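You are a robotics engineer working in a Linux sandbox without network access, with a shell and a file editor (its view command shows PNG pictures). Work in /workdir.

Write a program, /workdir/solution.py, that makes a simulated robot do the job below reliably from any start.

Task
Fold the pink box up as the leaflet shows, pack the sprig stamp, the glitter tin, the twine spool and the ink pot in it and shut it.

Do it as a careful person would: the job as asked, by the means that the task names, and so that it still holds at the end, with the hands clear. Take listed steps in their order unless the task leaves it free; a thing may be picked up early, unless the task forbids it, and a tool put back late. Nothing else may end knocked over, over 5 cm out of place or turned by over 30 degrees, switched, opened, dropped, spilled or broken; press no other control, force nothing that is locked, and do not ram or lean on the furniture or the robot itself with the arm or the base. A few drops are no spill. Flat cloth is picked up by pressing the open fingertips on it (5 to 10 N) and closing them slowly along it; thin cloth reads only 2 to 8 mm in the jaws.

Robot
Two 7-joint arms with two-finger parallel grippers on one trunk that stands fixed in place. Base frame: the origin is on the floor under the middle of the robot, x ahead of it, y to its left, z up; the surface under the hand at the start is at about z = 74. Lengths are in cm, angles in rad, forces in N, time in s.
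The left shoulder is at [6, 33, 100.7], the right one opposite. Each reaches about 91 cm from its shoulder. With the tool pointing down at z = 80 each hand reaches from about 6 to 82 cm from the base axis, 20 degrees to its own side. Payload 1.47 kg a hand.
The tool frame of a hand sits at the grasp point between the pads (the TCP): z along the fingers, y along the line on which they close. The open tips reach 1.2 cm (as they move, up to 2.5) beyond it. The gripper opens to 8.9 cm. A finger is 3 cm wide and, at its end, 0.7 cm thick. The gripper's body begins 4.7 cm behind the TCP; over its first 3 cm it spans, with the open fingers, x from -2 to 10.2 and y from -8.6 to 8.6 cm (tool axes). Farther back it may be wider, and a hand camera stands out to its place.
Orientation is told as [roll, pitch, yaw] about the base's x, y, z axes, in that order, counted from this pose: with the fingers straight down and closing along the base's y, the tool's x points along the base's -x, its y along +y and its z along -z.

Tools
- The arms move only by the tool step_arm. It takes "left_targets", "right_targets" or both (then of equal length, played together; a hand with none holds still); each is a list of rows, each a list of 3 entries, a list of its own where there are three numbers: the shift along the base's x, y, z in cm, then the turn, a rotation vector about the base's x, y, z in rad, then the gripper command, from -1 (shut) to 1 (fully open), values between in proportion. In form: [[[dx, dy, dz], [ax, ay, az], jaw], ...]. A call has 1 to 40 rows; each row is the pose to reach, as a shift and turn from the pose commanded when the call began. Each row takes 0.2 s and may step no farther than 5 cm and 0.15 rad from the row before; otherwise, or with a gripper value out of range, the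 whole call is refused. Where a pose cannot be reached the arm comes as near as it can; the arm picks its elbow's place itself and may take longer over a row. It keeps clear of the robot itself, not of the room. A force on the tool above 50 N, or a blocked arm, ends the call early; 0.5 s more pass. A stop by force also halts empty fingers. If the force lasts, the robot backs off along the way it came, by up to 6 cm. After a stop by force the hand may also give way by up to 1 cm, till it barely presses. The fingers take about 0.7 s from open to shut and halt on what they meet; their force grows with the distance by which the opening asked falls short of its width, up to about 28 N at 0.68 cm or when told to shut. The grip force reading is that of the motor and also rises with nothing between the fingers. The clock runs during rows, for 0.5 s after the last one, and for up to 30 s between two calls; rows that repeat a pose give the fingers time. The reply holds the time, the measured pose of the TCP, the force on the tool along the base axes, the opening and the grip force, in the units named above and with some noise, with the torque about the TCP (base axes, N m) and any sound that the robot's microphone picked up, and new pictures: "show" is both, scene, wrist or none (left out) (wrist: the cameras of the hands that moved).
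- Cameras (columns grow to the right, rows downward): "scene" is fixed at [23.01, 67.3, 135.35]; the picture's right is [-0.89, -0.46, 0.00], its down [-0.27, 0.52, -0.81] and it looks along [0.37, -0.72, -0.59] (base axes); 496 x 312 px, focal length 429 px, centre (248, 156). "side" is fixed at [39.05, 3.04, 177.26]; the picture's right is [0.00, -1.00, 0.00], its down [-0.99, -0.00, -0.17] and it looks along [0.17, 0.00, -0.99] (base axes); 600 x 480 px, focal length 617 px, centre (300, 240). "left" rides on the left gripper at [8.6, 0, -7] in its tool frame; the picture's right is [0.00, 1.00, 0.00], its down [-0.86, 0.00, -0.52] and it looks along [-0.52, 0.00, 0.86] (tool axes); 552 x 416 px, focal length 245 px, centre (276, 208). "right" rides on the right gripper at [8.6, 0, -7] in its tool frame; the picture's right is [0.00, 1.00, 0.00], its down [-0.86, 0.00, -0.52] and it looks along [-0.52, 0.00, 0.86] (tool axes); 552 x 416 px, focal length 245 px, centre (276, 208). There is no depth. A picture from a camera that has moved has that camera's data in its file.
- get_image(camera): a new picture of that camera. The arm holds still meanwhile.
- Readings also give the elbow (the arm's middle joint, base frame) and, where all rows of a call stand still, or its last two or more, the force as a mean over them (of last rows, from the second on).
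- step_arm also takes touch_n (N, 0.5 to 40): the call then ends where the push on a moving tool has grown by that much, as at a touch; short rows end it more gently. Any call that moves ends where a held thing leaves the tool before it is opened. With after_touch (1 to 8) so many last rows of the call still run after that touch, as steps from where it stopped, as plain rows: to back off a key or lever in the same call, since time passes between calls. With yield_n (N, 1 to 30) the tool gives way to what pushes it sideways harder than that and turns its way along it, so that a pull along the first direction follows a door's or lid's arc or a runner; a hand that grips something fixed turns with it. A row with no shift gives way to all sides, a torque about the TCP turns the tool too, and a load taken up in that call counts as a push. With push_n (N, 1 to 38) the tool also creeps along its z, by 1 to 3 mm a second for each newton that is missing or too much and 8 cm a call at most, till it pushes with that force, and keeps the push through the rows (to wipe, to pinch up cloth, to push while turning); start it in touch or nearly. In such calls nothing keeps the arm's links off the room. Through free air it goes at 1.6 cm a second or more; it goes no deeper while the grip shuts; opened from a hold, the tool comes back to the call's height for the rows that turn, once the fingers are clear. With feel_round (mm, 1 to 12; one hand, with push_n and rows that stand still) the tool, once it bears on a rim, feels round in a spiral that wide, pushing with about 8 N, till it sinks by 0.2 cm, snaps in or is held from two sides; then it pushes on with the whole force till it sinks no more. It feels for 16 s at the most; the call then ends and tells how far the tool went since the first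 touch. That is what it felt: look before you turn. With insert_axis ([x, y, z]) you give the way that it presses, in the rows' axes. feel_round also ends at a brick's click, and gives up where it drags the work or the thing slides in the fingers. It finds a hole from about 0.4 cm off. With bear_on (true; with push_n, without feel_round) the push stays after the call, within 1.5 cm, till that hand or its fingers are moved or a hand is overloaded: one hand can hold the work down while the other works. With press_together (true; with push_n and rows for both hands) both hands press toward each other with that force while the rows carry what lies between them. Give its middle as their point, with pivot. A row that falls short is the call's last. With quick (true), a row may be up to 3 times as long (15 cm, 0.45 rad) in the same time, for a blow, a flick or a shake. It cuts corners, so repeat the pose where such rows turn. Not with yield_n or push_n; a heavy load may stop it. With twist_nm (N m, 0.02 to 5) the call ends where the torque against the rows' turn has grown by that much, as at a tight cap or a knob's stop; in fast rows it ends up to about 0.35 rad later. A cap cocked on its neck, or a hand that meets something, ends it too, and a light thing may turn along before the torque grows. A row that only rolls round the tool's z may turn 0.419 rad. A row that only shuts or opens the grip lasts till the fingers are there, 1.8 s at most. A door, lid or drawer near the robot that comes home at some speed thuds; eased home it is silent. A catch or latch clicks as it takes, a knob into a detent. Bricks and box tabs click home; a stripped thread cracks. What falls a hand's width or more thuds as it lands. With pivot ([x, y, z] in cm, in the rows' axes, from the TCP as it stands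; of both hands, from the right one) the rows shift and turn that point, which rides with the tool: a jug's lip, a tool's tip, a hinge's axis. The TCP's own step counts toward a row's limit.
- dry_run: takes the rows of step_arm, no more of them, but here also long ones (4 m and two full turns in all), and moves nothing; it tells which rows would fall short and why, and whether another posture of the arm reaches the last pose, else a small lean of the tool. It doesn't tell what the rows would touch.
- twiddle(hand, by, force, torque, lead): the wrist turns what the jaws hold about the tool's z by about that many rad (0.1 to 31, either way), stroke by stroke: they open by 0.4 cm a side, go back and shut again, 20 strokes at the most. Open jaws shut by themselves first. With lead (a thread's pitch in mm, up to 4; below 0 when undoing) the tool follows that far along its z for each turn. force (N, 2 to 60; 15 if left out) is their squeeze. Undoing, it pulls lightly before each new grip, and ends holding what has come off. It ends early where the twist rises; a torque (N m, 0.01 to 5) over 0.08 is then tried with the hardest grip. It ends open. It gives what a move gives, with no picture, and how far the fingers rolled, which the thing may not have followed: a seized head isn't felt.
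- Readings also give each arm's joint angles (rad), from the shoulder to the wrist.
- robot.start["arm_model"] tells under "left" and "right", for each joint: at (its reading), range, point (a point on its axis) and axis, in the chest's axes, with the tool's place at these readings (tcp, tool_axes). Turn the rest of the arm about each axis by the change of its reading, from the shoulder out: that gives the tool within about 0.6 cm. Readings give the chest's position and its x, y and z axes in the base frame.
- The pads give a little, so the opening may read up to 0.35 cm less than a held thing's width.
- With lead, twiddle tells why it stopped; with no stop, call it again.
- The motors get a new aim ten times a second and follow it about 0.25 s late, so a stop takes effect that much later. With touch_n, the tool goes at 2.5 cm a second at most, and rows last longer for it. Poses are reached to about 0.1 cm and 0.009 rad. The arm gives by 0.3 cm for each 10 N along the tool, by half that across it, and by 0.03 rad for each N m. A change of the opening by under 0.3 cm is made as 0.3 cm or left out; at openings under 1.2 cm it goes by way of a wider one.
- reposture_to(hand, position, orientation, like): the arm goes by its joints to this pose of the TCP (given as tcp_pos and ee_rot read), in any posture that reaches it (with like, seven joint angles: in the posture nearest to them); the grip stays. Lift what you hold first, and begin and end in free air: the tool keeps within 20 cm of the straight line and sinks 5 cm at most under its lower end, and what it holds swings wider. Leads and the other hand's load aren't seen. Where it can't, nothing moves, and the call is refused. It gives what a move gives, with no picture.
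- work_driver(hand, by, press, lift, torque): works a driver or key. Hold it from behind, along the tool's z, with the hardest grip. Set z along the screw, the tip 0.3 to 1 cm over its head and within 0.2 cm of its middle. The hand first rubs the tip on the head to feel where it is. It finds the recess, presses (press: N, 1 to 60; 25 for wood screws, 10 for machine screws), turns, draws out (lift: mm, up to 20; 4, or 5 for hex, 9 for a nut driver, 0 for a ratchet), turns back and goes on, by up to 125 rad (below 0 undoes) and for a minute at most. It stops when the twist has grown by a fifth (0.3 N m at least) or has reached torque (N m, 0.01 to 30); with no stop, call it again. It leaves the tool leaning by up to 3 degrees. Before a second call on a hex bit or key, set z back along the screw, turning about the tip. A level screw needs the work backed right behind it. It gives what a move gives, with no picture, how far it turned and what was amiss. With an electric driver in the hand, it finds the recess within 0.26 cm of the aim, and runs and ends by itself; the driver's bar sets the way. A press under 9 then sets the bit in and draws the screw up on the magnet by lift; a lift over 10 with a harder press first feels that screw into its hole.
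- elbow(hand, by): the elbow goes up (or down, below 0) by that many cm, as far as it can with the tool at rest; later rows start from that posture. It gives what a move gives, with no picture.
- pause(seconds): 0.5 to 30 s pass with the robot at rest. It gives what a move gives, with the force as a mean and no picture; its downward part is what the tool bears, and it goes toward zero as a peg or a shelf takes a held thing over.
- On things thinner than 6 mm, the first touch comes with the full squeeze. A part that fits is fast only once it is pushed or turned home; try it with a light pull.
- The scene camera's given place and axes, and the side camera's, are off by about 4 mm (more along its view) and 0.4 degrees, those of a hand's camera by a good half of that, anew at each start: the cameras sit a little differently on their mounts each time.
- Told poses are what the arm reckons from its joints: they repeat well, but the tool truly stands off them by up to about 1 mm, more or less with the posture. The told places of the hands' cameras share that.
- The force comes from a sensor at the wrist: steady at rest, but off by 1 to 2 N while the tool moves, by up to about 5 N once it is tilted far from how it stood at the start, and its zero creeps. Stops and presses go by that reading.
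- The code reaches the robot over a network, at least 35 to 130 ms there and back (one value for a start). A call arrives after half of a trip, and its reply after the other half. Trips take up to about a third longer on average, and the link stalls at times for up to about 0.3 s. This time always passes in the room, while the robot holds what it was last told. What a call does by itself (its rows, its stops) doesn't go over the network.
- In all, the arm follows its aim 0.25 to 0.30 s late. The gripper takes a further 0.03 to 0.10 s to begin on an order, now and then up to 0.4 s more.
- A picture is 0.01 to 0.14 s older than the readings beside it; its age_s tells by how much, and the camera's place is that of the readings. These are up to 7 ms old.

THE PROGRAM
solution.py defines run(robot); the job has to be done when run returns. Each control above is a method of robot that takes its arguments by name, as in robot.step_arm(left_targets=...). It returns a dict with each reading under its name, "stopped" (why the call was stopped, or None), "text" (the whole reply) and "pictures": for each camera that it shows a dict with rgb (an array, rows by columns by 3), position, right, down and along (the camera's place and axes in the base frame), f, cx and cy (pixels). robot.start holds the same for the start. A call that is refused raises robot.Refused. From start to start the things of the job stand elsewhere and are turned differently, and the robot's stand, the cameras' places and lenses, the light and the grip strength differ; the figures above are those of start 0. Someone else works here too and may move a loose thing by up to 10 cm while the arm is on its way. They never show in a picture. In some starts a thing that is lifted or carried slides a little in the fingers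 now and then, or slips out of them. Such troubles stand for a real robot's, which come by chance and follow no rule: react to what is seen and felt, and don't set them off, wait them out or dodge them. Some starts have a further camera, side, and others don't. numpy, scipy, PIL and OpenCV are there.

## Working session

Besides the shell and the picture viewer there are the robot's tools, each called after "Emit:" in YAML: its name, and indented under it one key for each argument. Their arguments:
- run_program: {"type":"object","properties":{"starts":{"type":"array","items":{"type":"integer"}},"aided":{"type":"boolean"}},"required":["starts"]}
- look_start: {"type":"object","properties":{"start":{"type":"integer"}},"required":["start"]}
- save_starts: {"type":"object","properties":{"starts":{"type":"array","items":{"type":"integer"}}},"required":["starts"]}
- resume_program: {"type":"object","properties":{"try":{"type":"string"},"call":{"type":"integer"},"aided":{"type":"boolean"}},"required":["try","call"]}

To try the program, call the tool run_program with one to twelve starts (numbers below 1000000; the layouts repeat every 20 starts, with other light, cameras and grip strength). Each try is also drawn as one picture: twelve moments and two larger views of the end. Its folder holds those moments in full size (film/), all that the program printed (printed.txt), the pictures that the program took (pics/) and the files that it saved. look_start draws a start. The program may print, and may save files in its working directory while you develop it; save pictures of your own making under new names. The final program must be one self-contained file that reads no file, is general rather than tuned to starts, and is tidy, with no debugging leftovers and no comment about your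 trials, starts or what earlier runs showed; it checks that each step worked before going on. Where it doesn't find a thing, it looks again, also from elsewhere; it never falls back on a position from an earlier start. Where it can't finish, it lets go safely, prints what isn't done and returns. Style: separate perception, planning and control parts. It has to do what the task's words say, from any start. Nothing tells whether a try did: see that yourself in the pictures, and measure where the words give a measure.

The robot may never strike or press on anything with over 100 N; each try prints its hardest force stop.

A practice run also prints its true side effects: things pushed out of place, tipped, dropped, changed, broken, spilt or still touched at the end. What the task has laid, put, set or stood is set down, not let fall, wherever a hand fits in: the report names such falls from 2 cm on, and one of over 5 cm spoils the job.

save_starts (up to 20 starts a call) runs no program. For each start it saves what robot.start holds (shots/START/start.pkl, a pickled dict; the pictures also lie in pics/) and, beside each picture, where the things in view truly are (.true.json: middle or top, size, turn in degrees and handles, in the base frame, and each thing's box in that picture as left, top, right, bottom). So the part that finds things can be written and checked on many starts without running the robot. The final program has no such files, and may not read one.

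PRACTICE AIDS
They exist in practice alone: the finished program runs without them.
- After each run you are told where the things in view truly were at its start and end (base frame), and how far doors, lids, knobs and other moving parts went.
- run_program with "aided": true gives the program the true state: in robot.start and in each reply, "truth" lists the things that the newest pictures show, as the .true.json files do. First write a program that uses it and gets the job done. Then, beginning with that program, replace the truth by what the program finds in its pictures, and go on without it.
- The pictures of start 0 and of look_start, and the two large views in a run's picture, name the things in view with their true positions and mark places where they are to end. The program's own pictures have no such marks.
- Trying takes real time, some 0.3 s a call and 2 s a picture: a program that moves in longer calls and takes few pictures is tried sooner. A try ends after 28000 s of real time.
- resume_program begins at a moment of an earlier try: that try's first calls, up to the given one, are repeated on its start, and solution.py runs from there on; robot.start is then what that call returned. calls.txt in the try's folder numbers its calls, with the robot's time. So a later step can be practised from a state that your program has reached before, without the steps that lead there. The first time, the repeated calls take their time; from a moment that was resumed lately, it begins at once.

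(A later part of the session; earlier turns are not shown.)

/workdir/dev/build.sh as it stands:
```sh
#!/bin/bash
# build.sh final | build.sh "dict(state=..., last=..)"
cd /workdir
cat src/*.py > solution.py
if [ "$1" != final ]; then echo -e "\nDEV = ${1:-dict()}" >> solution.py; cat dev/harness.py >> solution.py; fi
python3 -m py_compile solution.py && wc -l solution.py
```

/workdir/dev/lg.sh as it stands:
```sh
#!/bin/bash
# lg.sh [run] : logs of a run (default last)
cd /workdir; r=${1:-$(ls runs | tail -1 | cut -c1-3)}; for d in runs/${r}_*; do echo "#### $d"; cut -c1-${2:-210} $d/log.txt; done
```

```bash
cd /workdir; cat src/h_job.py
```

```text
class Folder:
    """The steps of the leaflet. Each looks at the box first, so that it can be taken up again."""
    CHAIN_STATES = [dict(zip(FRONT_CHAIN, map(float, angles))) for angles in (
        (0, 0, 0), (8, 1, 0), (18, 3, 0), (29, 5, 1), (42, 10, 5), (50, 25, 15), (50, 40, 30), (51, 48, 48),
        (62, 56, 56), (75, 68, 68), (90, 72, 107), (90, 90, 90))]

    def __init__(self, bench, carrier):
        self.bench, self.arms, self.carrier = bench, bench.arms, carrier

    @property
    def box(self):
        return self.bench.box

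    def square_up(self, *choices, place=work_place):
        """Surveys the table, clears the work zone, and slides the box to its place unless it lies there."""
        bench = self.bench
        for slack in (1.0, 1.0, 1.5, 2.0):
            bench.survey(*choices)
            goal = place(self.box, bench.room)
            if not bench.packed and place is work_place:
                self.carrier.clear_for(goal)
            if all(abs(goal[name] - self.box[name]) < limit * slack
                   for name, limit in (('x', 0.8), ('y', 2.0), ('yaw', 2.5))):
                return
            if self.box['front wall'] > 80:
                self.slide_tray(goal)
            else:
                self.slide_blank(goal)
            bench.box = goal
        raise Setback('the box does not follow the fingers')

    def slide_blank(self, goal):
        bench = self.bench
        spots = {bench.front_hand: (-2.0, TO_LID), bench.lid_hand: (19.0, TO_FRONT)}
        for hand, spot in spots.items():
            bench.travel(hand, dragging(self.box, goal, *spot)[0])
        bench.look(bench.front_hand, drift=1.0)
        self.arms.move_both({hand: dragging(self.box, goal, *spot) for hand, spot in spots.items()})
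        self.arms.move_both({hand: easing_off(self.arms.pose(hand), 8) for hand in HANDS})

    def grip_front_wall(self):
        bench, hand = self.bench, self.bench.front_hand
        bench.travel(hand, on_front_wall(self.box, 4, 12))
        bench.look(hand)
        self.arms.move(hand, [on_front_wall(self.box, opening, z) for opening, z in (
            (3, 8), (3, 6), (3, 4), (3, 1.8), (1.6, 1.8), (1.6, 1.8))] + [on_front_wall(self.box, 0.25)] * 4)
        if not 0.6 < self.arms.pose(hand).opening < 1.5:
            raise Setback('the fingers did not close on the front wall')

    def free_front_wall(self):
        self.arms.move(self.bench.front_hand, [on_front_wall(self.box, 3)] * 3 + [on_front_wall(self.box, 3, 9)])

    def slide_tray(self, goal):
        self.grip_front_wall()
        self.arms.move(self.bench.front_hand,
                       dwell([on_front_wall(stage, 0.25) for stage in slide_stages(self.box, goal)]))
        self.bench.box = goal
        self.free_front_wall()

    def prepare(self):
        self.square_up()
        self.bench.calibrate()

    def hold_base(self, hand, v, force):
        how = {'lean': 35, 'toward': TO_FRONT if v > 0 else TO_LID}
        self.bench.travel(hand, tool(self.box, (0, v, 8), **how))
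        self.bench.look(hand)
        self.arms.move(hand, pressing(self.box, (0, v), CARD, force, **how))
        self.check_push(hand, force)

    def check_push(self, hand, force):
        if self.arms.strain(hand)[2] < 0.45 * force:
            raise Setback(f'the {hand} hand found nothing to press on')

    def lift_edge(self, hand, leaf, top, attempt, curl=0.0):
        self.arms.glide({hand: leaf.beside(9.0, 4.0)})
        self.arms.move(hand, leaf.landing())
        floor = self.arms.pose(hand).position[2] - leaf.pad(0, 0).position[2]
        self.arms.move(hand, leaf.lifting(np.clip(floor, -0.15, 0.2), top, 0.4 + 0.15 * attempt, curl))

    def overfold(self, hand, leaf, angle, seconds):
        """Card springs back to about six tenths of the angle at which it was held."""
        self.arms.move(hand, leaf.beside(9.0) + leaf.folding(angle))
        if seconds:
            self.arms.wait(seconds)
        self.arms.move(hand, leaf.leaving(angle))

    def fold_ears(self):
        bench = self.bench
        self.square_up(*(sweep(f'{side} {end} ear') for side in SIDES for end in ('front', 'back')))
        for end, worker, holder, v in (('front', bench.front_hand, bench.lid_hand, 7),
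                                       ('back', bench.lid_hand, bench.front_hand, -7)):
            self.hold_base(holder, v, 20)
            for side in SIDES:
                self.fold_ear(worker, side, end)
            bench.travel(worker, tool(self.box, (0, -3 * v, 14), opening=OPEN))
            bench.let_up(holder)
            bench.travel(holder, tool(self.box, (0, 3 * v, 14), opening=OPEN))

    def fold_ear(self, hand, side, end):
        name, angle = f'{side} {end} ear', 152.0
        for attempt in range(5):
            self.bench.travel(hand, ear_leaf(self.box, side, end).viewpoint())
            self.bench.look(hand, sweep(name))
            if self.box[name] > 82 - 2 * attempt:
                return
            leaf = ear_leaf(self.box, side, end)
            if self.box[name] < 15:
                self.lift_edge(hand, leaf, 35, attempt)
                self.arms.move(hand, leaf.beside(3.0, 0.4))
            elif self.box[name] > 70:
                angle = min(angle + 8, 166)
            self.overfold(hand, leaf, angle, 12)
            self.bench.expect({name: 90.0})
        raise Setback(f'the {name} does not stand')

    def raise_side(self, name):
        bench, hand = self.bench, self.bench.front_hand
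        bench.travel(hand, Side(self.box, name).viewpoint())
        bench.look(hand, sweep(name + ' side', 88))
        side = Side(self.box, name)
        self.arms.move(hand, side.raising())
        bench.expect({name + ' side': 90.0})
        return side

    def hold_sides_up(self):
        """The sides spring back, so the lid hand ends up pressing on both back ears."""
        bench, arms, front, back = self.bench, self.arms, self.bench.front_hand, self.bench.lid_hand
        self.hold_base(back, 6, 25)
        if self.box['far side'] < 40:
            side = self.raise_side('far')
            arms.wait(8)
            arms.move(front, side.leaving())
            bench.expect({'far side': 53.0})
        self.raise_side('near')
        bench.let_up(back, 8)
        bench.travel(back, tool(self.box, (0, 20, 14), opening=OPEN))
        bench.travel(back, tool(self.box, (0, 20, 14), camera=TO_LID, opening=OPEN))
        bench.travel(back, on_back_ears(self.box, 12, 8))
        bench.look(back, sweep('near side', 96), sweep('far side', 88))
        if self.box['near side'] < 78 or self.box['far side'] < 35:
            raise Setback('a side did not come up')
        arms.move(back, taking_near_side(self.box))
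        self.check_push(back, 10)
        bench.let_up(front)
        self.raise_side('far')
        arms.move(back, taking_both_sides(self.box))
        bench.let_up(front)

    def close_tray(self):
        sides = [sweep(name + ' side', 96) for name in SIDES]
        self.square_up(*sides, self.CHAIN_STATES)
        if not self.rolled_in():
            self.hold_sides_up()
            self.roll_front_wall(sides)
            self.bench.let_up(self.bench.lid_hand, 8)
            self.bench.travel(self.bench.lid_hand, tool(self.box, (0, 25, 14), camera=TO_LID, opening=OPEN))
        self.lock_tabs(sides)

    def rolled_in(self):
        return self.box['front wall'] > 78 and self.box['wall top'] + self.box['inner wall'] > 150

    def roll_front_wall(self, sides):
        bench, arms, hand = self.bench, self.arms, self.bench.front_hand
        for attempt in range(8):
            bench.travel(hand, FrontWall(self.box).viewpoint())
            bench.look(hand, *sides, self.CHAIN_STATES)
            if min(self.box[name + ' side'] for name in SIDES) < 78:
                raise Setback('a side has got away')
            if self.rolled_in():
                return
            wall = FrontWall(self.box)
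            if self.box['front wall'] < 17:
                self.lift_edge(hand, wall.leaf, 40, attempt % 3, curl=0.7)
                arms.wait(1)
                arms.move(hand, wall.coaxing_up())
                arms.wait(4)
                arms.move(hand, wall.coaxing_off())
                bench.expect(self.CHAIN_STATES[3])
            elif self.box['wall top'] + self.box['inner wall'] < 65:
                arms.move(hand, wall.rolling())
                arms.wait(10)
                arms.move(hand, wall.rolling_off())
                bench.expect(self.CHAIN_STATES[7])
            else:
                arms.move(hand, wall.pinching())
                self.free_front_wall()
                bench.expect(self.CHAIN_STATES[10])
        raise Setback('the inner wall does not go in')

    def lock_tabs(self, sides):
        """Presses on the wall top until both tabs have clicked into their slots."""
        bench, hand = self.bench, self.bench.front_hand
        for u, force in ((0, 30), (-4.6, 32), (4.6, 32)):
            self.arms.move(hand, [self.arms.aim[hand]._replace(opening=0.0)])
            bench.travel(hand, tool(self.box, (u, -7.5, 10)))
            bench.look(hand, *sides, self.CHAIN_STATES)
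            if not self.rolled_in():
                break
            self.arms.move(hand, dwell(pressing(self.box, (u, -7.5), WALL_TOP, force), 4))
            bench.let_up(hand)
            if self.arms.sounds.count('click') >= 2:
                bench.expect({**self.CHAIN_STATES[-1], 'near side': 90.0, 'far side': 90.0})
                return
        raise Setback('the tabs have not clicked')

    def float_lid(self):
        """Rocking the tray toward the lid sets the back crease a little, so that the lid floats."""
        bench, hand = self.bench, self.bench.front_hand
        for top in (38, 42, 46, None):
            if self.box['back wall'] > 6:
                return
            if top is None:
                raise Setback('the lid does not float')
            self.grip_front_wall()
            rocks = list(np.linspace(0, top, 11))
            self.arms.move(hand, dwell([on_front_wall(self.box, 0.25, rock=rock) for rock in rocks]))
            self.arms.wait(4)
            self.arms.move(hand, dwell([on_front_wall(self.box, 0.25, rock=rock) for rock in reversed(rocks)]))
            self.free_front_wall()
            bench.expect({'back wall': 9.0})
            bench.survey(sweep('back wall', 24))

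    def fold_lid_leaves(self):
        targets = {'near wing': (161.0, 12, 88), 'far wing': (161.0, 12, 88), 'flap': (94.0, 0, 36)}
        self.square_up(sweep('back wall', 24), *map(sweep, targets))
        self.float_lid()
        for name, target in targets.items():
            self.fold_lid_leaf(name, *target)

    def fold_lid_leaf(self, name, angle, seconds, enough):
        """One hand gets under the leaf; the other presses the lid flat, which pries the leaf up."""
        bench, arms, front, back = self.bench, self.arms, self.bench.front_hand, self.bench.lid_hand
        bench.travel(front, tool(self.box, (0, 18, 6), 35))
        floating, flat = self.box['back wall'], self.box[name] < 18
        if flat:
            bench.travel(back, prying(self.box, name)[0][0])
            bench.look(back, sweep('back wall', 24))
            arms.move(back, dwell(prying(self.box, name)[0], 1))
        arms.move(front, pressing(self.box, (0, 18), CARD, 25, gaps=(3.5, 2.5, 1.8, 1.2, 0.7, 0.3), lean=35))
        bench.expect({'back wall': 0.0, 'base': floating})
        try:
            self.check_push(front, 25)
            if flat:
                _, up, out = prying(self.box, name)
                arms.move(back, dwell(up, 12))
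                arms.move(back, out)
                bench.expect({name: 31.0})
            for attempt in range(4):
                bench.travel(back, lid_leaf(self.box, name).viewpoint())
                bench.look(back, sweep(name), sweep('base', 24))
                if self.box[name] > enough - attempt:
                    break
                if self.box[name] < 15 or attempt == 3:
                    raise Setback(f'the {name} does not come up')
                self.overfold(back, lid_leaf(self.box, name), angle + 3 * attempt, seconds)
                bench.expect({name: 0.58 * angle if seconds else 45.0})
        finally:
            bench.expect({'back wall': floating, 'base': 0.0})
        bench.let_up(front, 5)

    def raise_back_wall(self):
        bench, arms, hand = self.bench, self.arms, self.bench.lid_hand
        self.square_up(sweep('back wall', 88), place=packing_place)
        for _ in range(3):
            if self.box['back wall'] > 40:
                return
            self.grip_front_wall()
            bench.travel(hand, wedge(self.box, (0, 34, 9)))
            arms.move(hand, [wedge(self.box, (0, v, 0.9)) for v in (34, 26.4)]
                      + dwell([under_lid(self.box, angle) for angle in range(6, 97, 5)]))
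            arms.wait(12)
            arms.move(hand, [under_lid(self.box, angle) for angle in range(85, 40, -8)] + [under_lid(self.box, 44, 22)])
            self.free_front_wall()
            bench.expect({'back wall': 50.0})
            bench.survey(sweep('back wall', 88))
        raise Setback('the back wall does not stay up')


class Closer:
    """Shuts the lid: one hand guides the back wall and the lid, the other tucks the flap in."""

    def __init__(self, bench, folder):
        self.bench, self.arms, self.folder = bench, bench.arms, folder
        self.tuck = 98.0
        self.states = [{'back wall': float(back), 'lid': float(lid)}
                       for back in range(32, 97, 8) for lid in range(0, 97, 8)]

    def is_shut(self):
        box = self.bench.box
        return box['back wall'] > 80 and abs(box['back wall'] + box['lid'] - 180) < 5

    def shut(self):
        bench = self.bench
        self.folder.square_up(self.states, sweep('flap'), place=packing_place)
        if not self.is_shut():
            self.bring_lid_over()
            self.tuck_flap()
            self.press_home()
            self.arms.wait(5)
            bench.survey(self.states, sweep('flap'))
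        if not self.is_shut():
            self.tuck += 3
            raise Setback('the lid has not stayed shut')

    def bring_lid_over(self):
        bench, arms, front, back = self.bench, self.arms, self.bench.front_hand, self.bench.lid_hand
        bench.travel(front, tool(bench.box, (0, -8, 11), 42))
        bench.look(front, self.states)
        plan = Closing(bench.box)
        arms.move(front, pressing(bench.box, (0, -7.2), WALL_TOP + HALF, 26, lean=42))
        self.folder.check_push(front, 26)
        bench.travel(back, plan.behind_lid(32, 0, 22))
        if bench.box['lid'] < 20:
            path = [plan.behind_lid(angle, 0) for angle in (32, *range(35, 91, 5))]
            path += dwell([plan.behind_lid(90, angle) for angle in range(5, 31, 5)]) + [plan.cap(48, 1.4)]
        else:
            path = [plan.behind_lid(32, 0)] + [shifted(plan.cap(50, gap), -min(gap / 4, 1) * UP)
                                               for gap in np.arange(12, 1, -1.0)]
        arms.move(back, dwell(path + [plan.cap(43, 0.8)]))
        held = arms.pose(front)._replace(opening=0.0)
        arms.move(front, [held] + [plan.guard(v, z) for v, z in (
            (-7.2, 5.4), (-7.2, 5.7), (-8.6, 5.6), (-9.3, 4.2), (-9.3, 2.7))])
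        arms.move(back, dwell([plan.cap(slope) for slope in (35, 30, 25, 21, 19)]))
        arms.move(front, dwell([plan.guard(v, 2.7) for v in (-9.0, -8.7, -8.5)]))
        arms.move(front, [plan.guard(-11, 2.7), plan.on_flap(19, 35, 8), plan.on_flap(19, 0, 6)])
        bench.expect({'back wall': 90.0, 'lid': 71.0})

    def tuck_flap(self):
        bench, front, back = self.bench, self.bench.front_hand, self.bench.lid_hand
        bench.look(front, sweep('lid', 88, 48), sweep('flap'), drift=0.1)
        if abs(bench.box['back wall'] + bench.box['lid'] - 161) > 9:
            raise Setback('the lid has not come down')
        plan = Closing(bench.box)
        stages = [(19, flap, 25) for flap in (15, 30, 38, 45, 52, 60, 68, 76, 84, 90, 94, self.tuck, self.tuck)]
        stages += [(17, self.tuck, 28), (15, self.tuck, 31), (13, self.tuck - 1, 34), (11, self.tuck - 2, 34)]
        forces = [np.interp(flap, (45, 100), (0, 8)) + (slope < 19) for slope, flap, _ in stages]
        self.arms.move_both({
            front: dwell([plan.on_flap(slope, flap, lean=lean, force=force)
                          for (slope, flap, lean), force in zip(stages, forces)]),
            back: dwell([plan.cap(slope, force=0.8 * force) for (slope, _, _), force in zip(stages, forces)])})
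        pose = self.arms.aim[front]
        self.arms.move_both({front: [shifted(pose, bench.box.axes @ shift) for shift in (
            (0, -1.5, 0.2), (0, -4, 0.5), (0, -8, 4))], back: [plan.cap(11)] * 3})
        bench.expect({'back wall': 87.0, 'lid': 83.0, 'flap': 90.0})

    def press_home(self):
        bench, arms, back = self.bench, self.arms, self.bench.lid_hand
        bench.look(bench.front_hand, sweep('lid', 88, 48), sweep('flap'), drift=0.1)
        plan = Closing(bench.box)
        arms.move(back, dwell([plan.cap(slope) for slope in (9, 7, 5, 3, 1.5, 0, -1.5)]))
        arms.wait(8)
        pose = arms.aim[back]
        arms.move(back, [shifted(pose, bench.box.axes @ shift) for shift in ((0, 0.5, 0.3), (0, 0.5, 0.3), (0, 1, 10))])
        bench.expect({'back wall': 88.0, 'lid': 92.0})


# ======================================================================================
# The job
# ======================================================================================

class Job:
    def __init__(self, robot):
        self.setbacks = (Setback, robot.Refused)
        self.bench = Bench(robot)
        self.carrier = Carrier(self.bench)
        self.folder = Folder(self.bench, self.carrier)
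        self.closer = Closer(self.bench, self.folder)

    def steps(self):
        """Each step with the number of attempts that it gets."""
        return [('lay the blank square', self.folder.prepare, 8),
                ('fold the ears up', self.folder.fold_ears, 4),
                ('raise the sides and roll the front wall in', self.folder.close_tray, 4),
                ('fold the wings and the flap up', self.folder.fold_lid_leaves, 5),
                ('raise the back wall', self.folder.raise_back_wall, 4),
                ('pack the items', self.carrier.pack, 10),
                ('shut the lid', self.closer.shut, 4)]

    def withdraw(self):
        """Lets go of everything and draws each low hand back along its fingers."""
        arms = self.bench.arms
        for _ in range(2):
            try:
                self.carrier.let_go()
                paths = {}
                for hand in HANDS:
                    pose = arms.pose(hand)
                    if 0.3 < pose.opening < 3:
                        pose = pose._replace(opening=3.0)
                    back = -pose.rotation[:, 2] * 9 * (pose.position[2] < TABLE_Z + 25)
                    paths[hand] = [pose] * 3 + [shifted(pose, back * share) for share in (0.1, 0.4, 0.7, 1)]
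                arms.move_both(paths)
                self.bench.rest(*HANDS)
                return
            except self.setbacks as trouble:
                print(f'While drawing back: {trouble}')

    def attempt(self, title, step, attempts):
        for _ in range(attempts):
            try:
                step()
                return True
            except self.setbacks as trouble:
                print(f'Could not {title} yet: {trouble}')
                self.withdraw()
        return False

    def run(self):
        steps = self.steps()
        for index, step in enumerate(steps):
            if not self.attempt(*step):
                print('Not done: ' + '; '.join(title for title, _, _ in steps[index:]))
                return
        print('The box is folded, packed and shut.')


def run(robot):
    Job(robot).run()
```

```bash
cd /workdir; cat src/b_perception.py
```

```text
# ======================================================================================
# Perception
# ======================================================================================

Item = namedtuple('Item', 'name position yaw score')
Fit = namedtuple('Fit', 'box agreement spread')


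class Camera:
    """What has been learnt about one camera: its error on the mount and the table's colour in it."""
    MOUNT_SPREAD = (0.25, 0.25, 0.3, 0.25, 0.25, 0.25)

    def __init__(self):
        self.mount = np.zeros(6)
        self.white = None


class View:
    """One picture with its geometry, its colour maps and a mask of what the hands hide."""

    def __init__(self, picture, camera, own=None, others=()):
        self.camera = camera
        self.told_eye = np.array(picture['position'], float)
        self.told_axes = np.array([picture['right'], picture['down'], picture['along']], float).T
        self.focal = float(picture['f'])
        self.centre = vec(picture['cx'], picture['cy']) - 0.5
        rgb = cv2.GaussianBlur(np.asarray(picture['rgb'], np.float32), (0, 0), 0.7)
        self.size = rgb.shape[:2]
        self._mask_hands(rgb, own, others)
        if camera.white is None:
            camera.white = self._table_colour(rgb)
        self._map_colours(rgb)

    def placement(self, mount=None):
        mount = self.camera.mount if mount is None else mount
        return self.told_eye + self.told_axes @ mount[:3], self.told_axes @ spin(np.radians(mount[3:]))

    def pixels(self, points, mount=None):
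        eye, axes = self.placement(mount)
        return self._flatten((points - eye) @ axes)

    def _flatten(self, local):
        return local[..., :2] / np.maximum(local[..., 2:], 1e-3) * self.focal + self.centre

    def ground(self, pixel, height):
        """The point at a height above the table that is seen at a pixel."""
        eye, axes = self.placement()
        ray = axes @ np.append((pixel - self.centre) / self.focal, 1)
        return eye + ray * (TABLE_Z + height - eye[2]) / min(ray[2], -1e-3)

    def sample(self, image, pixels):
        flat = np.clip(pixels, -9, 9999).reshape(-1, 2).astype(np.float32)
        grid = np.resize(flat, (-(-len(flat) // 1000) * 1000, 2)).reshape(-1, 1000, 2)
        values = cv2.remap(np.asarray(image, np.float32), grid, None, cv2.INTER_LINEAR)
        return values.ravel()[:len(flat)].reshape(pixels.shape[:-1])

    def paint(self, polygons, shrink=1):
        """A mask of flat polygons, cut off where they pass behind the camera."""
        eye, axes = self.placement()
        mask = np.zeros((self.size[0] // shrink, self.size[1] // shrink), np.uint8)
        for polygon in polygons:
            local = (polygon - eye) @ axes
            if local[:, 2].min() < 1:
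                kept = []
                for a, b in zip(local, np.roll(local, -1, 0)):
                    if a[2] >= 1:
                        kept.append(a)
                    if (a[2] >= 1) != (b[2] >= 1):
                        kept.append(a + (b - a) * (1 - a[2]) / (b[2] - a[2]))
                local = np.array(kept)
            if len(local) > 2:
                corners = (self._flatten(local) + 0.5) / shrink - 0.5
                cv2.fillPoly(mask, [np.round(corners * 8).astype(np.int32)], 1, shift=3)
        return mask

    def paint_hulls(self, clouds):
        eye, axes = self.placement()
        mask = np.zeros(self.size, np.uint8)
        for cloud in clouds:
            local = (cloud - eye) @ axes
            local = local[local[:, 2] > 1]
            if len(local) > 2:
                hull = cv2.convexHull(np.round(self._flatten(local) * 8).astype(np.int32))
                cv2.fillConvexPoly(mask, hull, 1, shift=3)
        return mask

    def _mask_hands(self, rgb, own, others):
        clouds = [part for pose in others for part in hand_parts(pose)]
        hidden = self.paint_hulls(clouds + (hand_parts(own)[:4] if own else []))
        if own:
            hidden[int(0.88 * self.size[0]):] = 1
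        self.clear = cv2.dilate(hidden, np.ones((11, 11), np.uint8)) == 0
        self.clear[[0, -1], :] = self.clear[:, [0, -1]] = False

    def _table_colour(self, rgb):
        """The least red part of the surface before the robot is the bare table."""
        pixels = self.pixels(block((44, 62), (-45, 45), (TABLE_Z, TABLE_Z), 1.0))
        pixels = pixels[self.sample(self.clear, pixels) > 0.99]
        smooth = cv2.GaussianBlur(rgb, (0, 0), 2.0)
        colours = np.stack([self.sample(smooth[..., k], pixels) for k in range(3)], 1)
        order = np.argsort(colours[:, 0] / (colours[:, 1] + 1))
        return np.median(colours[order[len(order) // 20:len(order) // 3]], 0)

    def _map_colours(self, rgb):
        """The card is the table's grey with a third more red, as far as the picture has room for it."""
        white = self.camera.white
        red, green, blue = (rgb * (white[1] / white) + 4).transpose(2, 0, 1).astype(np.float32)
        self.redder, self.bluer = np.log(red / green), np.log(blue / green)
        self.light = green / np.float32(white[1])
        self.clipped = rgb[..., 0] > 250
        headroom = np.log((255 * white[1] / white[0] + 4) / green).astype(np.float32)
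        hue_fits = np.clip((self.bluer + 0.17) / 0.1, 0, 1) * np.clip((0.33 - self.bluer) / 0.1, 0, 1)
        self.chroma = (red - green) * hue_fits
        self.pink = np.clip(self.redder / np.clip(headroom, 0.03, 0.24), 0, 1) * hue_fits
        self.warm = self.bluer < -0.12
        self.purple = (self.bluer > 0.28) & (self.redder > 0.03)
        self.grey = (np.abs(self.redder) < 0.07) & (np.abs(self.bluer) < 0.09) & (self.light > 0.5)
        self.trust = self.clear * np.clip(headroom / 0.05, 0, 1) * (self.light > 0.25)

    def evidence(self, room):
        """At half size: +1 where the card is seen, -1 where it is seen not to be, else 0."""
        trust = self.trust * ~(self.warm | self.purple) * (1 - self.paint(room.backdrop()))
        votes = (np.clip(self.pink * 3 - 1.4, -1, 1) * trust).astype(np.float32)
        return cv2.resize(votes, (self.size[1] // 2, self.size[0] // 2), interpolation=cv2.INTER_AREA)


def climb(score, start, steps, rounds=4):
    """Pattern search over the named values; the steps halve with each round."""
    best, top = dict(start), score(start)
    for shrink in 2.0 ** np.arange(rounds):
        for _ in range(25):
            before = top
            for name, step in steps.items():
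                for change in (step / shrink, -step / shrink):
                    trial = {**best, name: best[name] + change}
                    value = score(trial)
                    if value > top:
                        best, top = trial, value
                        break
            if top == before:
                break
    return best, top


def sweep(name, high=112, low=0):
    """The angles at which a crease is looked for."""
    return [{name: float(angle)} for angle in range(low, high + 1, 8)]


class BoxFinder:
    """Fits the jointed model of the box to views: first by area, then by the edges of its silhouette."""

    def __init__(self, views, room):
        self.views = views
        self.votes = [view.evidence(room) for view in views]
        self.eyes = [view.placement()[0] for view in views]
        self.card_seen = sum(float(np.maximum(votes, 0).sum()) for votes in self.votes) + 1

    def agreement(self, box):
        """1 when the model covers all the pink and nothing else."""
        return sum(float(votes[view.paint(box.outlines(eye).values(), 2) > 0].sum())
                   for view, votes, eye in zip(self.views, self.votes, self.eyes)) / self.card_seen

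    def anywhere(self, model):
        """Searches the whole table for a box with the model's creases."""
        spots = [view.ground(np.median(np.argwhere(votes > 0.5), 0)[::-1] * 2, CARD)
                 for view, votes in zip(self.views, self.votes) if (votes > 0.5).sum() > 100]
        if not spots:
            return model
        middle = np.mean(spots, 0)
        offset = model.to_box(np.vstack(list(model.outlines().values())))[:, 1].mean()
        results = [climb(lambda values: self.agreement(model.having(values)),
                         {'x': middle[0] - offset * cos(yaw), 'y': middle[1] - offset * sin(yaw), 'yaw': yaw},
                         {'x': 4.0, 'y': 4.0, 'yaw': 12.0}) for yaw in range(15, 360, 30)]
        return Box({**model.values, **max(results, key=lambda result: result[1])[0]})

    def by_area(self, box, spreads, choices):
        """Takes the best of each list of choices for the creases, then adjusts all that has a spread."""
        def score(values):
            strain = sum(min(((values[name] - box[name]) / spread) ** 2, 9) for name, spread in spreads.items())
            return self.agreement(box.having(values)) - 2e-4 * strain

        best = {name: box[name] for name in spreads}
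        for _ in range(2 if choices else 1):
            for options in choices:
                best = max([best] + [{**best, **option} for option in options], key=score)
            best = climb(score, best, {name: min(spread, 8.0) for name, spread in spreads.items()}, 3)[0]
        return box.having(best)

    def by_edges(self, box, expected, spreads, cameras=()):
        """Gauss-Newton fit of the named values, and of the mounts of the cameras that are given."""
        names = list(spreads)
        prior = np.concatenate([[expected[name] for name in names], np.zeros(6 * len(cameras))])
        sigma = np.concatenate([list(spreads.values()), Camera.MOUNT_SPREAD * len(cameras)])
        state = np.concatenate([[box[name] for name in names]] + [camera.mount for camera in cameras])

        def unpack(values):
            return box.having(dict(zip(names, values))), dict(zip(cameras, values[len(names):].reshape(-1, 6)))

        for window in (9, 6, 4, 3, 3):
            marks = [self._edge_marks(view, unpack(state)[0], window) for view in self.views]

            def misses(values):
                trial, mounts = unpack(values)
                placed, parts = trial.placements(), [np.zeros(0)]
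                for view, view_marks in zip(self.views, marks):
                    for name, flat, normal, seen in view_marks:
                        pixels = view.pixels(flat @ placed[name][0].T + placed[name][1], mounts.get(view.camera))
                        parts.append((pixels - seen) @ normal)
                return np.concatenate(parts)

            miss = misses(state)
            slopes = np.stack([(misses(state + 0.02 * e) - miss) / 0.02 for e in np.eye(len(state))], 1)
            weight = 0.25 / (1 + (miss / (window / 4)) ** 2)
            pull = 1 / (sigma ** 2 + ((state - prior) / 2) ** 2)
            stiffness = slopes.T @ (slopes * weight[:, None]) + np.diag(pull)
            state = state - np.linalg.solve(stiffness, slopes.T @ (weight * miss) + pull * (state - prior))
            for camera, mount in unpack(state)[1].items():
                camera.mount = mount
        fitted = unpack(state)[0]
        return Fit(fitted, self.agreement(fitted), dict(zip(names, np.sqrt(np.diag(np.linalg.inv(stiffness))))))

    @staticmethod
    def _edge_marks(view, box, window):
        """For each panel edge on the silhouette: points along it, its normal and where the pink ends."""
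        eye, axes = view.placement()
        faces, placed = box.outlines(eye), box.placements()
        covered = view.paint(faces.values())
        offsets = np.arange(-window - 3, window + 3.01, 0.5)
        kernel = np.concatenate([np.arange(1, 6), np.arange(5, 0, -1) * -1]) / 15
        marks = []
        for name, face in faces.items():
            matrix, shift = placed[name]
            for a, b in zip(face, np.roll(face, -1, 0)):
                count = int(np.linalg.norm(b - a) / 0.6)
                points = a + (b - a) * ((np.arange(count) + 0.5) / max(count, 1))[:, None]
                points = points[(points - eye) @ axes[:, 2] > 3]
                if len(points) < 2:
                    continue
                pixels = view.pixels(points)
                along = pixels[-1] - pixels[0]
                normal = vec(along[1], -along[0]) / (np.linalg.norm(along) + 1e-9)
                inward = np.cross(matrix[:, 2], b - a)
                inward = inward * np.sign(inward @ (face.mean(0) - a))
                if (view.pixels(points[0] + 0.1 * unit(inward)) - pixels[0]) @ normal > 0:
                    normal = -normal
                probes = pixels[:, None] + offsets[:, None] * normal
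                inside = view.sample(covered, probes)
                usable = ((view.sample(view.clear, probes).min(1) > 0.5)
                          & (inside[:, (offsets > 2) & (offsets < 6)].max(1) < 0.5)
                          & (inside[:, (offsets < -1) & (offsets > -4)].min(1) > 0.5))
                if not usable.any():
                    continue
                chroma, pink = view.sample(view.chroma, probes[usable]), view.sample(view.pink, probes[usable])
                drop = np.lib.stride_tricks.sliding_window_view(chroma, len(kernel), 1) @ kernel
                rows, peak = np.arange(len(drop)), np.clip(drop.argmax(1), 1, drop.shape[1] - 2)
                left, top, right = (drop[rows, peak + k] for k in (-1, 0, 1))
                found = ((top > 3) & (top >= left) & (top >= right)
                         & (pink[rows, peak] > 0.55) & (pink[rows, peak + len(kernel) - 1] < 0.45))
                where = offsets[peak] + 2.25 + 0.25 * (right - left) / (2 * top - left - right + 1e-6)
                if found.any():
                    marks.append((name, (points[usable][found] - shift) @ matrix, normal,
                                  (pixels[usable] + where[:, None] * normal)[found]))
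        return marks


def find_room(views):
    """Finds the table's edges in a plan of 1 cm cells, and then the leaflet. None if either is not seen."""
    xs, ys = np.arange(14.0, 80.0), np.arange(-60.0, 61.0)
    cells = np.stack(np.meshgrid(xs, ys, [TABLE_Z], indexing='ij'), -1)[:, :, 0]
    seen = surface = 0
    for view in views:
        pixels = view.pixels(cells)
        clear = view.sample(view.clear, pixels) > 0.99
        seen = seen + clear
        surface = surface + clear * view.sample(view.grey | (view.pink > 0.6), pixels)
    middle = np.abs(ys) < 40
    share = (surface[:, middle].sum(1) + 0.1) / (seen[:, middle].sum(1) + 1)
    rise = [share[k:k + 4].mean() - share[k - 4:k].mean() for k in range(4, 40)]
    if max(rise) < 0.4:
        return None
    k = 4 + int(np.argmax(rise))
    edge = xs[k] + 1.5 - np.clip(share[k - 2:k + 2] / share[k + 2], 0, 1).sum()
    across = ys[middle | (surface[k + 2:k + 22].sum(0) > 0.5 * seen[k + 2:k + 22].sum(0))]
    leaflet = find_leaflet(views, edge)
    return leaflet and Room(edge, across[0], across[-1], leaflet)


LEAFLET_PRINT = [[(15.7, 5.3), (11.4, 8.6), (4.7, 6.2), (4.9, 4.1), (9.5, 1.2), (15.7, 3.8)],
                 [(-6.8, 1.1), (-6.8, 7.9), (-13.3, 7.9), (-13.3, 1.1)],
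                 [(-11.5, 13.7), (-15.2, 16.2), (-19.0, 13.7), (-15.2, 11.2)]]


def find_leaflet(views, edge):
    """Finds the leaflet by its largest pink drawings, each of which has white paper round it."""
    inner, outer = [], []
    for drawing in map(np.array, LEAFLET_PRINT):
        middle = drawing.mean(0)
        rim = np.vstack([drawing + (np.roll(drawing, -1, 0) - drawing) * t for t in (0, 0.33, 0.67)]) - middle
        grown = rim / np.linalg.norm(rim, axis=1, keepdims=True)
        inner += [middle + rim - grown * gap for gap in (0.6, 1.6)]
        outer += [middle + rim + grown * gap for gap in (0.6, 1.0)]
    spots = np.vstack(inner + outer)
    signs = np.repeat([1.0, -1.0], len(spots) // 2) / len(spots)
    votes = [((2 * view.pink - 1) * view.trust).astype(np.float32) for view in views]

    def scores(places):
        points = np.array([Leaflet(**place).on_board(spots) for place in places])
        return sum(view.sample(image, view.pixels(points)) for view, image in zip(views, votes)) @ signs

    places = [{'x': edge + depth, 'y': y, 'yaw': yaw} for depth in np.arange(24.0, 50.0, 1.5)
              for y in np.arange(-18.0, 18.1, 1.5) for yaw in (-8.0, 0.0, 8.0)]
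    results = [climb(lambda place: scores([place])[0], places[k], {'x': 1.0, 'y': 1.0, 'yaw': 4.0}, 3)
               for k in np.argsort(-scores(places))[:5]]
    place, score = max(results, key=lambda result: result[1])
    return Leaflet(**place) if score > 0.3 else None


class ItemFinder:
    """Finds the items by their colour and tells them apart by hue and silhouette."""
    HUES = {'sprig stamp': (0.15, 0.6), 'glitter tin': (-0.2, 0.4), 'twine spool': (0.5, 2.0)}
    COLOURED = {'sprig stamp': (1.0, 0.0), 'glitter tin': (0.92, 1.0), 'twine spool': (1.0, 0.0),
                'ink pot': (1.0, 0.45)}

    def __init__(self, view, room):
        self.view, self.room = view, room
        self.allowed = view.clear & (view.paint([room.leaflet.board(0.3)]) == 0)

    def find(self):
        view, items = self.view, []
        for colour, names in ((view.purple, ['ink pot']), (view.warm, list(self.HUES))):
            mask = cv2.morphologyEx((colour & self.allowed).astype(np.uint8), cv2.MORPH_OPEN, np.ones((2, 2)))
            mask = cv2.morphologyEx(mask, cv2.MORPH_CLOSE, np.ones((5, 5)))
            _, labels, stats, _ = cv2.connectedComponentsWithStats(mask)
            for label in np.flatnonzero(stats[1:, cv2.CC_STAT_AREA] > 30) + 1:
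                items.append(self._identify((labels == label) & colour, names))
        return [item for item in items if item and item.score > 0.45]

    def _identify(self, blob, names):
        view = self.view
        hull = cv2.convexHull(np.argwhere(blob)[:, ::-1].astype(np.float32))
        eye, axes = view.placement()
        spot = view.ground(np.argwhere(blob).mean(0)[::-1], 1.2)
        area = cv2.contourArea(hull) * ((spot - eye) @ axes[:, 2] / view.focal) ** 2
        if not (3 < area < 90 and self.room.on_table(spot, 0.5)):
            return None
        filled = cv2.fillConvexPoly(np.zeros(view.size, np.uint8), hull.astype(np.int32), 1)
        rim = cv2.dilate(filled, np.ones((9, 9))) > cv2.dilate(filled, np.ones((5, 5)))
        if (view.warm & self.allowed)[rim].mean() > 0.4:
            return None
        unclipped = blob & ~view.clipped
        sample = unclipped if unclipped.sum() > 0.15 * blob.sum() else blob
        hue = np.median(view.redder[sample]) / np.median(-view.bluer[sample])
        item = max((self._match(name, hull, spot, hue) for name in names), key=lambda match: match.score)
        return item._replace(score=item.score * self.allowed[rim].mean())

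    def _match(self, name, hull, spot, hue):
        shape, (share, bottom) = ITEMS[name], self.COLOURED[name]
        levels = [UP * shape.height * bottom, UP * shape.height]
        area = cv2.contourArea(hull)

        def overlap(place):
            ring = share * footprint(shape, place['yaw']) + vec(place['x'], place['y'], TABLE_Z)
            model = cv2.convexHull(self.view.pixels(np.vstack([ring + z for z in levels])).astype(np.float32))
            common = cv2.intersectConvexConvex(hull, model)[0]
            return common / (area + cv2.contourArea(model) - common)

        steps = {'x': 0.6, 'y': 0.6, **({} if shape.round else {'yaw': 10.0})}
        starts = [{'x': spot[0], 'y': spot[1], 'yaw': yaw} for yaw in range(0, 1 if shape.round else 180, 15)]
        place, score = climb(overlap, max(starts, key=overlap), steps)
        low, high = self.HUES.get(name, (hue, hue))
        score -= min(0.3, 2 * max(low - hue, hue - high, 0))
        return Item(name, vec(place['x'], place['y'], TABLE_Z), place['yaw'], score)


def find_items(views, room):
    """The best sighting at each place, of four items at the most."""
    items = []
    for item in sorted((item for view in views for item in ItemFinder(view, room).find()), key=lambda i: -i.score):
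        if all(np.linalg.norm(item.position - other.position) > 3.2 for other in items):
            items.append(item)
    return items[:len(ITEMS)]
```

```bash
cd /workdir; dev/build.sh "dict(retries=1)"
```

```text
2034 solution.py
```

Emit:
run_program:
  starts: [1]
  aided: true

```text
start 1: the program ran to its end; ended at 535 s after 218 calls; force stops 0; side effects: none; picture: runs/051_start1/film.png
truly, at the start (base frame, cm): pink box middle [50.2, 6.5, 74.1], turned 174.0 degrees; sprig stamp middle [46.7, -33.4, 75.1], turned 28.0 degrees; pink box inside top [50.2, 6.4, 74.3], turned 174.0 degrees; glitter tin middle [70.8, 35.1, 75.0], turned -50.0 degrees; twine spool middle [65.7, -11.8, 75.0], turned -30.0 degrees; ink pot middle [83.6, 27.0, 75.0], turned -155.0 degrees; pink box left lid wing middle [57.9, -15.0, 74.1], turned to 0.0 degrees (shut 90.0, open 0.0); pink box lid flap middle [47.1, -23.1, 74.1], turned to 0.0 degrees (shut 90.0, open 0.0); pink box lid middle [48.1, -13.7, 74.1], turned to 0.0 degrees (shut 90.0, open 0.0); pink box right front ear middle [40.5, 18.3, 74.1], turned to -0.0 degrees (shut 90.0, open 0.0); pink box inner wall middle [51.9, 22.0, 74.1], turned to 0.0 degrees (shut 90.0, open 0.0); pink box left back ear middle [60.0, -4.9, 74.1], turned to 0.0 degrees (shut 90.0, open 0.0); pink box wall top middle [51.6, 19.5, 74.1], turned to -0.0 degrees (shut 90.0, open 0.0); pink box front wall middle [51.3, 16.9, 74.1], turned to -0.0 degrees (shut 90.0, open 0.0); pink box back wall middle [49.1, -3.8, 74.1], turned to -0.0 degrees (shut 90.0, open 0.0); pink box right lid wing middle [38.2, -12.9, 74.1], turned to 0.0 degrees (shut 90.0, open 0.0)
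truly, at the end (base frame, cm): pink box middle [52.3, 6.8, 74.2], turned 178.0 degrees; sprig stamp middle [46.9, -42.5, 75.1], turned 27.0 degrees; pink box inside top [52.3, 6.6, 74.3], turned 178.0 degrees; glitter tin middle [70.8, 35.1, 75.0], turned -50.0 degrees; twine spool middle [65.5, -37.2, 75.0], turned -30.0 degrees; ink pot middle [83.6, 27.0, 75.0], turned -155.0 degrees; pink box right front ear middle [44.8, 14.8, 77.7], turned to 89.7 degrees (shut 90.0, open 0.0); pink box inner wall middle [52.8, 21.4, 77.8], turned to 1.3 degrees (shut 90.0, open 0.0); pink box wall top middle [52.7, 19.2, 76.5], turned to 1.2 degrees (shut 90.0, open 0.0); pink box lid flap middle [51.3, -23.0, 74.2], turned to 0.0 degrees (shut 90.0, open 0.0); pink box front wall middle [52.6, 16.9, 75.2], turned to 28.3 degrees (shut 90.0, open 0.0); pink box right lid wing middle [41.7, -13.5, 74.2], turned to 0.0 degrees (shut 90.0, open 0.0); pink box right side middle [42.3, 7.1, 76.0], turned to 53.6 degrees (shut 90.0, open 0.0); pink box lid middle [51.6, -13.6, 74.2], turned to -0.0 degrees (shut 90.0, open 0.0); pink box left front ear middle [60.2, 14.4, 77.7], turned to 89.3 degrees (shut 90.0, open 0.0); pink box right back ear middle [44.1, -0.8, 77.5], turned to 89.7 degrees (shut 90.0, open 0.0)
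truly, parts that move: pink box left lid wing turns from 90 (shut) to 0 (open) degrees: 0 at the start, 0 to 0 on the way, 0 at the end; pink box lid flap turns from 90 (shut) to 0 (open) degrees: 0 at the start, 0 to 0 on the way, 0 at the end; pink box lid turns from 90 (shut) to 0 (open) degrees: 0 at the start, -0.1 to 0 on the way, -0 at the end; pink box right front ear turns from 90 (shut) to 0 (open) degrees: -0 at the start, -0 to 150.4 on the way, 89.7 at the end; pink box inner wall turns from 90 (shut) to 0 (open) degrees: 0 at the start, -0.7 to 11.9 on the way, 1.3 at the end; pink box left back ear turns from 90 (shut) to 0 (open) degrees: 0 at the start, 0 to 150.7 on the way, 89.9 at the end; pink box wall top turns from 90 (shut) to 0 (open) degrees: -0 at the start, -1.1 to 13.3 on the way, 1.2 at the end; pink box front wall turns from 90 (shut) to 0 (open) degrees: -0 at the start, -0 to 55.3 on the way, 28.3 at the end
Could not raise the sides and roll the front wall in yet: the left hand fell short by 4.4 cm and 0.08 rad
Could not raise the sides and roll the front wall in yet: the left hand fell short by 4.3 cm and 0.07 rad
end call 218 t 535 views 47
```

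```bash
cd /workdir; dev/lg.sh
```

```text
#### runs/051_start1
== 0 lay the blank square (call 1, t 1)
  survey v2 box [50.5  6.7] 263.8 err uv [ 0.31 -0.27] yaw -0.2  sta[ 47. -33.]e0.7/0.89 tin[71. 35.]e0.4/0.87 spo[ 66. -12.]e0.7/0.85 pot[83. 27.]e0.2/0.78
  pick v3 right sprig stamp [ 47.12 -34.02] yaw 298 tilt 0 w 4.01 [ 0.42 -0.62]
  pick v4 right twine spool [ 66.16 -11.81] yaw 350 tilt 0 w 3.36 [ 0.46 -0.01]
  look v5 c31 F ag 0.99 sd 0.04 err uv [ 0.26 -0.23] yaw -0.4 
  survey v7 box [52.1  6.9] 266.9 err uv [ 0.27 -0.21] yaw -0.1  sta[ 47. -42.]e0.6/0.91 spo[ 66. -37.]e0.7/0.88 tin[71. 35.]e0.5/0.87 pot[83. 27.]e0.2/0.80
  look v8 c39 F ag 0.99 sd 0.04 err uv [ 0.21 -0.17] yaw -0.4 
  survey v10 box [52.1  7. ] 268.2 err uv [ 0.25 -0.23] yaw 0.2  sta[ 47. -42.]e0.6/0.91 spo[ 66. -37.]e0.7/0.87 tin[71. 35.]e0.5/0.83 pot[83. 27.]e0.2/0.79
  calib v16 err uv [ 0.04 -0.01] yaw -0.0  [ 0.05 -0.13 -0.22  0.02 -0.15  0.15] [-0.05 -0.33 -0.01  0.1   0.02  0.29] edge 35.4 ends -48 48 [74.93 -1.25]
== 1 fold the ears up (call 59, t 107)
  survey v18 box [51.8  6.8] 268.0 err uv [0.04 0.02] yaw 0.0 Nfe=-0/0 Nbe=-1/0 Ffe=2/? Fbe=-0/?
  look v19 c63 L ag 1.00 sd 0.04 err uv [-0.01  0.07] yaw 0.2 
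  look v20 c66 F ag 0.99 sd 0.05 err uv [ 0.02 -0.17] yaw 0.1 Nfe=3/0 ±2
  look v21 c75 F ag 0.99 sd 0.05 err uv [-0.   -0.16] yaw -0.6 Nfe=90/90 ±1
  look v22 c77 F ag 0.99 sd 0.04 err uv [ 0.08 -0.38] yaw -1.0 Ffe=0/0 ±2
  look v23 c86 F ag 0.99 sd 0.03 err uv [ 0.09 -0.33] yaw -0.2 Ffe=89/89 ±1
  look v24 c91 F ag 0.99 sd 0.02 err uv [ 0.06 -0.27] yaw 0.2 
  look v25 c94 L ag 0.99 sd 0.05 err uv [-0.12  0.03] yaw 0.1 Nbe=2/0 ±2
  look v26 c103 L ag 0.99 sd 0.05 err uv [-0.14  0.06] yaw -0.6 Nbe=89/90 ±1
  look v27 c105 L ag 1.00 sd 0.05 err uv [ 0.05 -0.07] yaw -0.7 Fbe=-0/0 ±2
  look v28 c114 L ag 1.00 sd 0.05 err uv [ 0.02 -0.04] yaw -0.2 Fbe=90/90 ±1
== 2 raise the sides and roll the front wall in (call 118, t 276)
  survey v30 box [51.9  6.9] 267.8 err uv [0.08 0.05] yaw -0.2 front_wall=1/0 wall_top=-2/0 inner_wall=2/-0 Nside=-0/0 Fside=-1/?
  look v31 c123 L ag 0.99 sd 0.04 err uv [-0.03  0.04] yaw -0.1 
  look v32 c126 F ag 1.00 sd 0.06 err uv [-0.09 -0.23] yaw -0.7 Fside=2/0 ±1
  look v33 c131 F ag 0.99 sd 0.04 err uv [-0.13 -0.14] yaw 0.0 Nside=0/0 ±1
  look v34 c137 L ag 0.99 sd 0.07 err uv [-0.05  0.16] yaw -0.3 Nside=90/88 Fside=57/53 ±1 ±2
  look v35 c141 F ag 0.99 sd 0.04 err uv [ 0.14 -0.07] yaw -0.1 Fside=58/53 ±1
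  look v36 c146 F ag 0.98 sd 0.04 err uv [-0.08 -0.28] yaw -0.4 front_wall=1/0 wall_top=-3/-0 inner_wall=4/-0 Nside=91/92 Nbe=89/96 Fside=91/92 ±1 ±1 ±2 ±7 ±8
  look v37 c155 F ag 0.98 sd 0.04 err uv [-0.05 -0.3 ] yaw -0.3 front_wall=2/-0 wall_top=-1/0 inner_wall=0/1 Nside=88/92 Fside=91/92 ±0 ±1 ±2 ±7 ±8
  look v38 c164 F ag 0.98 sd 0.05 err uv [-0.08 -0.29] yaw -0.2 front_wall=2/0 wall_top=-1/0 inner_wall=1/0 Nside=90/92 Fside=91/92 ±8 ±1 ±2 ±7 ±8
  look v39 c173 F ag 0.98 sd 0.04 err uv [-0.08 -0.31] yaw -0.2 front_wall=3/2 wall_top=1/-1 inner_wall=-2/-1 Nside=88/92 Fside=90/92 ±0 ±1 ±2 ±7 ±8
  look v40 c182 F ag 0.98 sd 0.10 err uv [-0.07 -0.41] yaw -0.6 front_wall=30/28 wall_top=-0/1 inner_wall=-0/1 Nside=88/92 Nbe=89/96 Fside=91/92 ±0 ±1 ±2 ±7 ±7
   [183] left hand out of reach, approached as far as the arm can: row 1 (row 1: joint 3, 7 at its end (1 is at the shoulder); short by 1.8 cm and 0.07 rad)
   [185] left hand out of reach, approached as far as the arm can: row 3 (row 3: joint 3, 7 at its end (1 is at the shoulder); short by 1.6 cm and 0.052 rad)
Could not raise the sides and roll the front wall in yet: the left hand fell short by 4.4 cm and 0.08 rad
   [187] stopped in row 7 (right hand): the held thing left the tool; the commanded pose is now the measured one
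== 2 raise the sides and roll the front wall in (call 189, t 461)
  survey v42 box [52.2  6.5] 267.7 err uv [0.1  0.15] yaw -0.3 front_wall=27/28 wall_top=1/1 inner_wall=-2/1 Nside=54/54 Fside=50/?
  look v43 c193 L ag 0.99 sd 0.04 err uv [0.02 0.06] yaw -0.4 
  look v44 c196 F ag 0.99 sd 0.06 err uv [-0.12 -0.11] yaw -0.3 Nside=55/54 ±1
  look v45 c202 L ag 0.99 sd 0.07 err uv [-0.06  0.12] yaw -0.5 Nside=91/90 Fside=58/54 ±1 ±2
  look v46 c206 F ag 0.99 sd 0.07 err uv [ 0.1  -0.28] yaw -0.3 Fside=58/54 ±1
  look v47 c211 F ag 0.98 sd 0.08 err uv [ 0.03 -0.33] yaw -0.2 front_wall=30/28 wall_top=1/1 inner_wall=-3/1 Nside=93/92 Nbe=89/96 Fside=93/92 ±10 ±1 ±2 ±7 ±7
   [212] left hand out of reach, approached as far as the arm can: row 1 (row 1: joint 3, 7 at its end (1 is at the shoulder); short by 1.8 cm and 0.07 rad)
   [214] left hand out of reach, approached as far as the arm can: row 3 (row 3: joint 3, 7 at its end (1 is at the shoulder); short by 1.6 cm and 0.052 rad)
Could not raise the sides and roll the front wall in yet: the left hand fell short by 4.3 cm and 0.07 rad
   [216] stopped in row 7 (right hand): the held thing left the tool; the commanded pose is now the measured one
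end call 218 t 535 views 47
```

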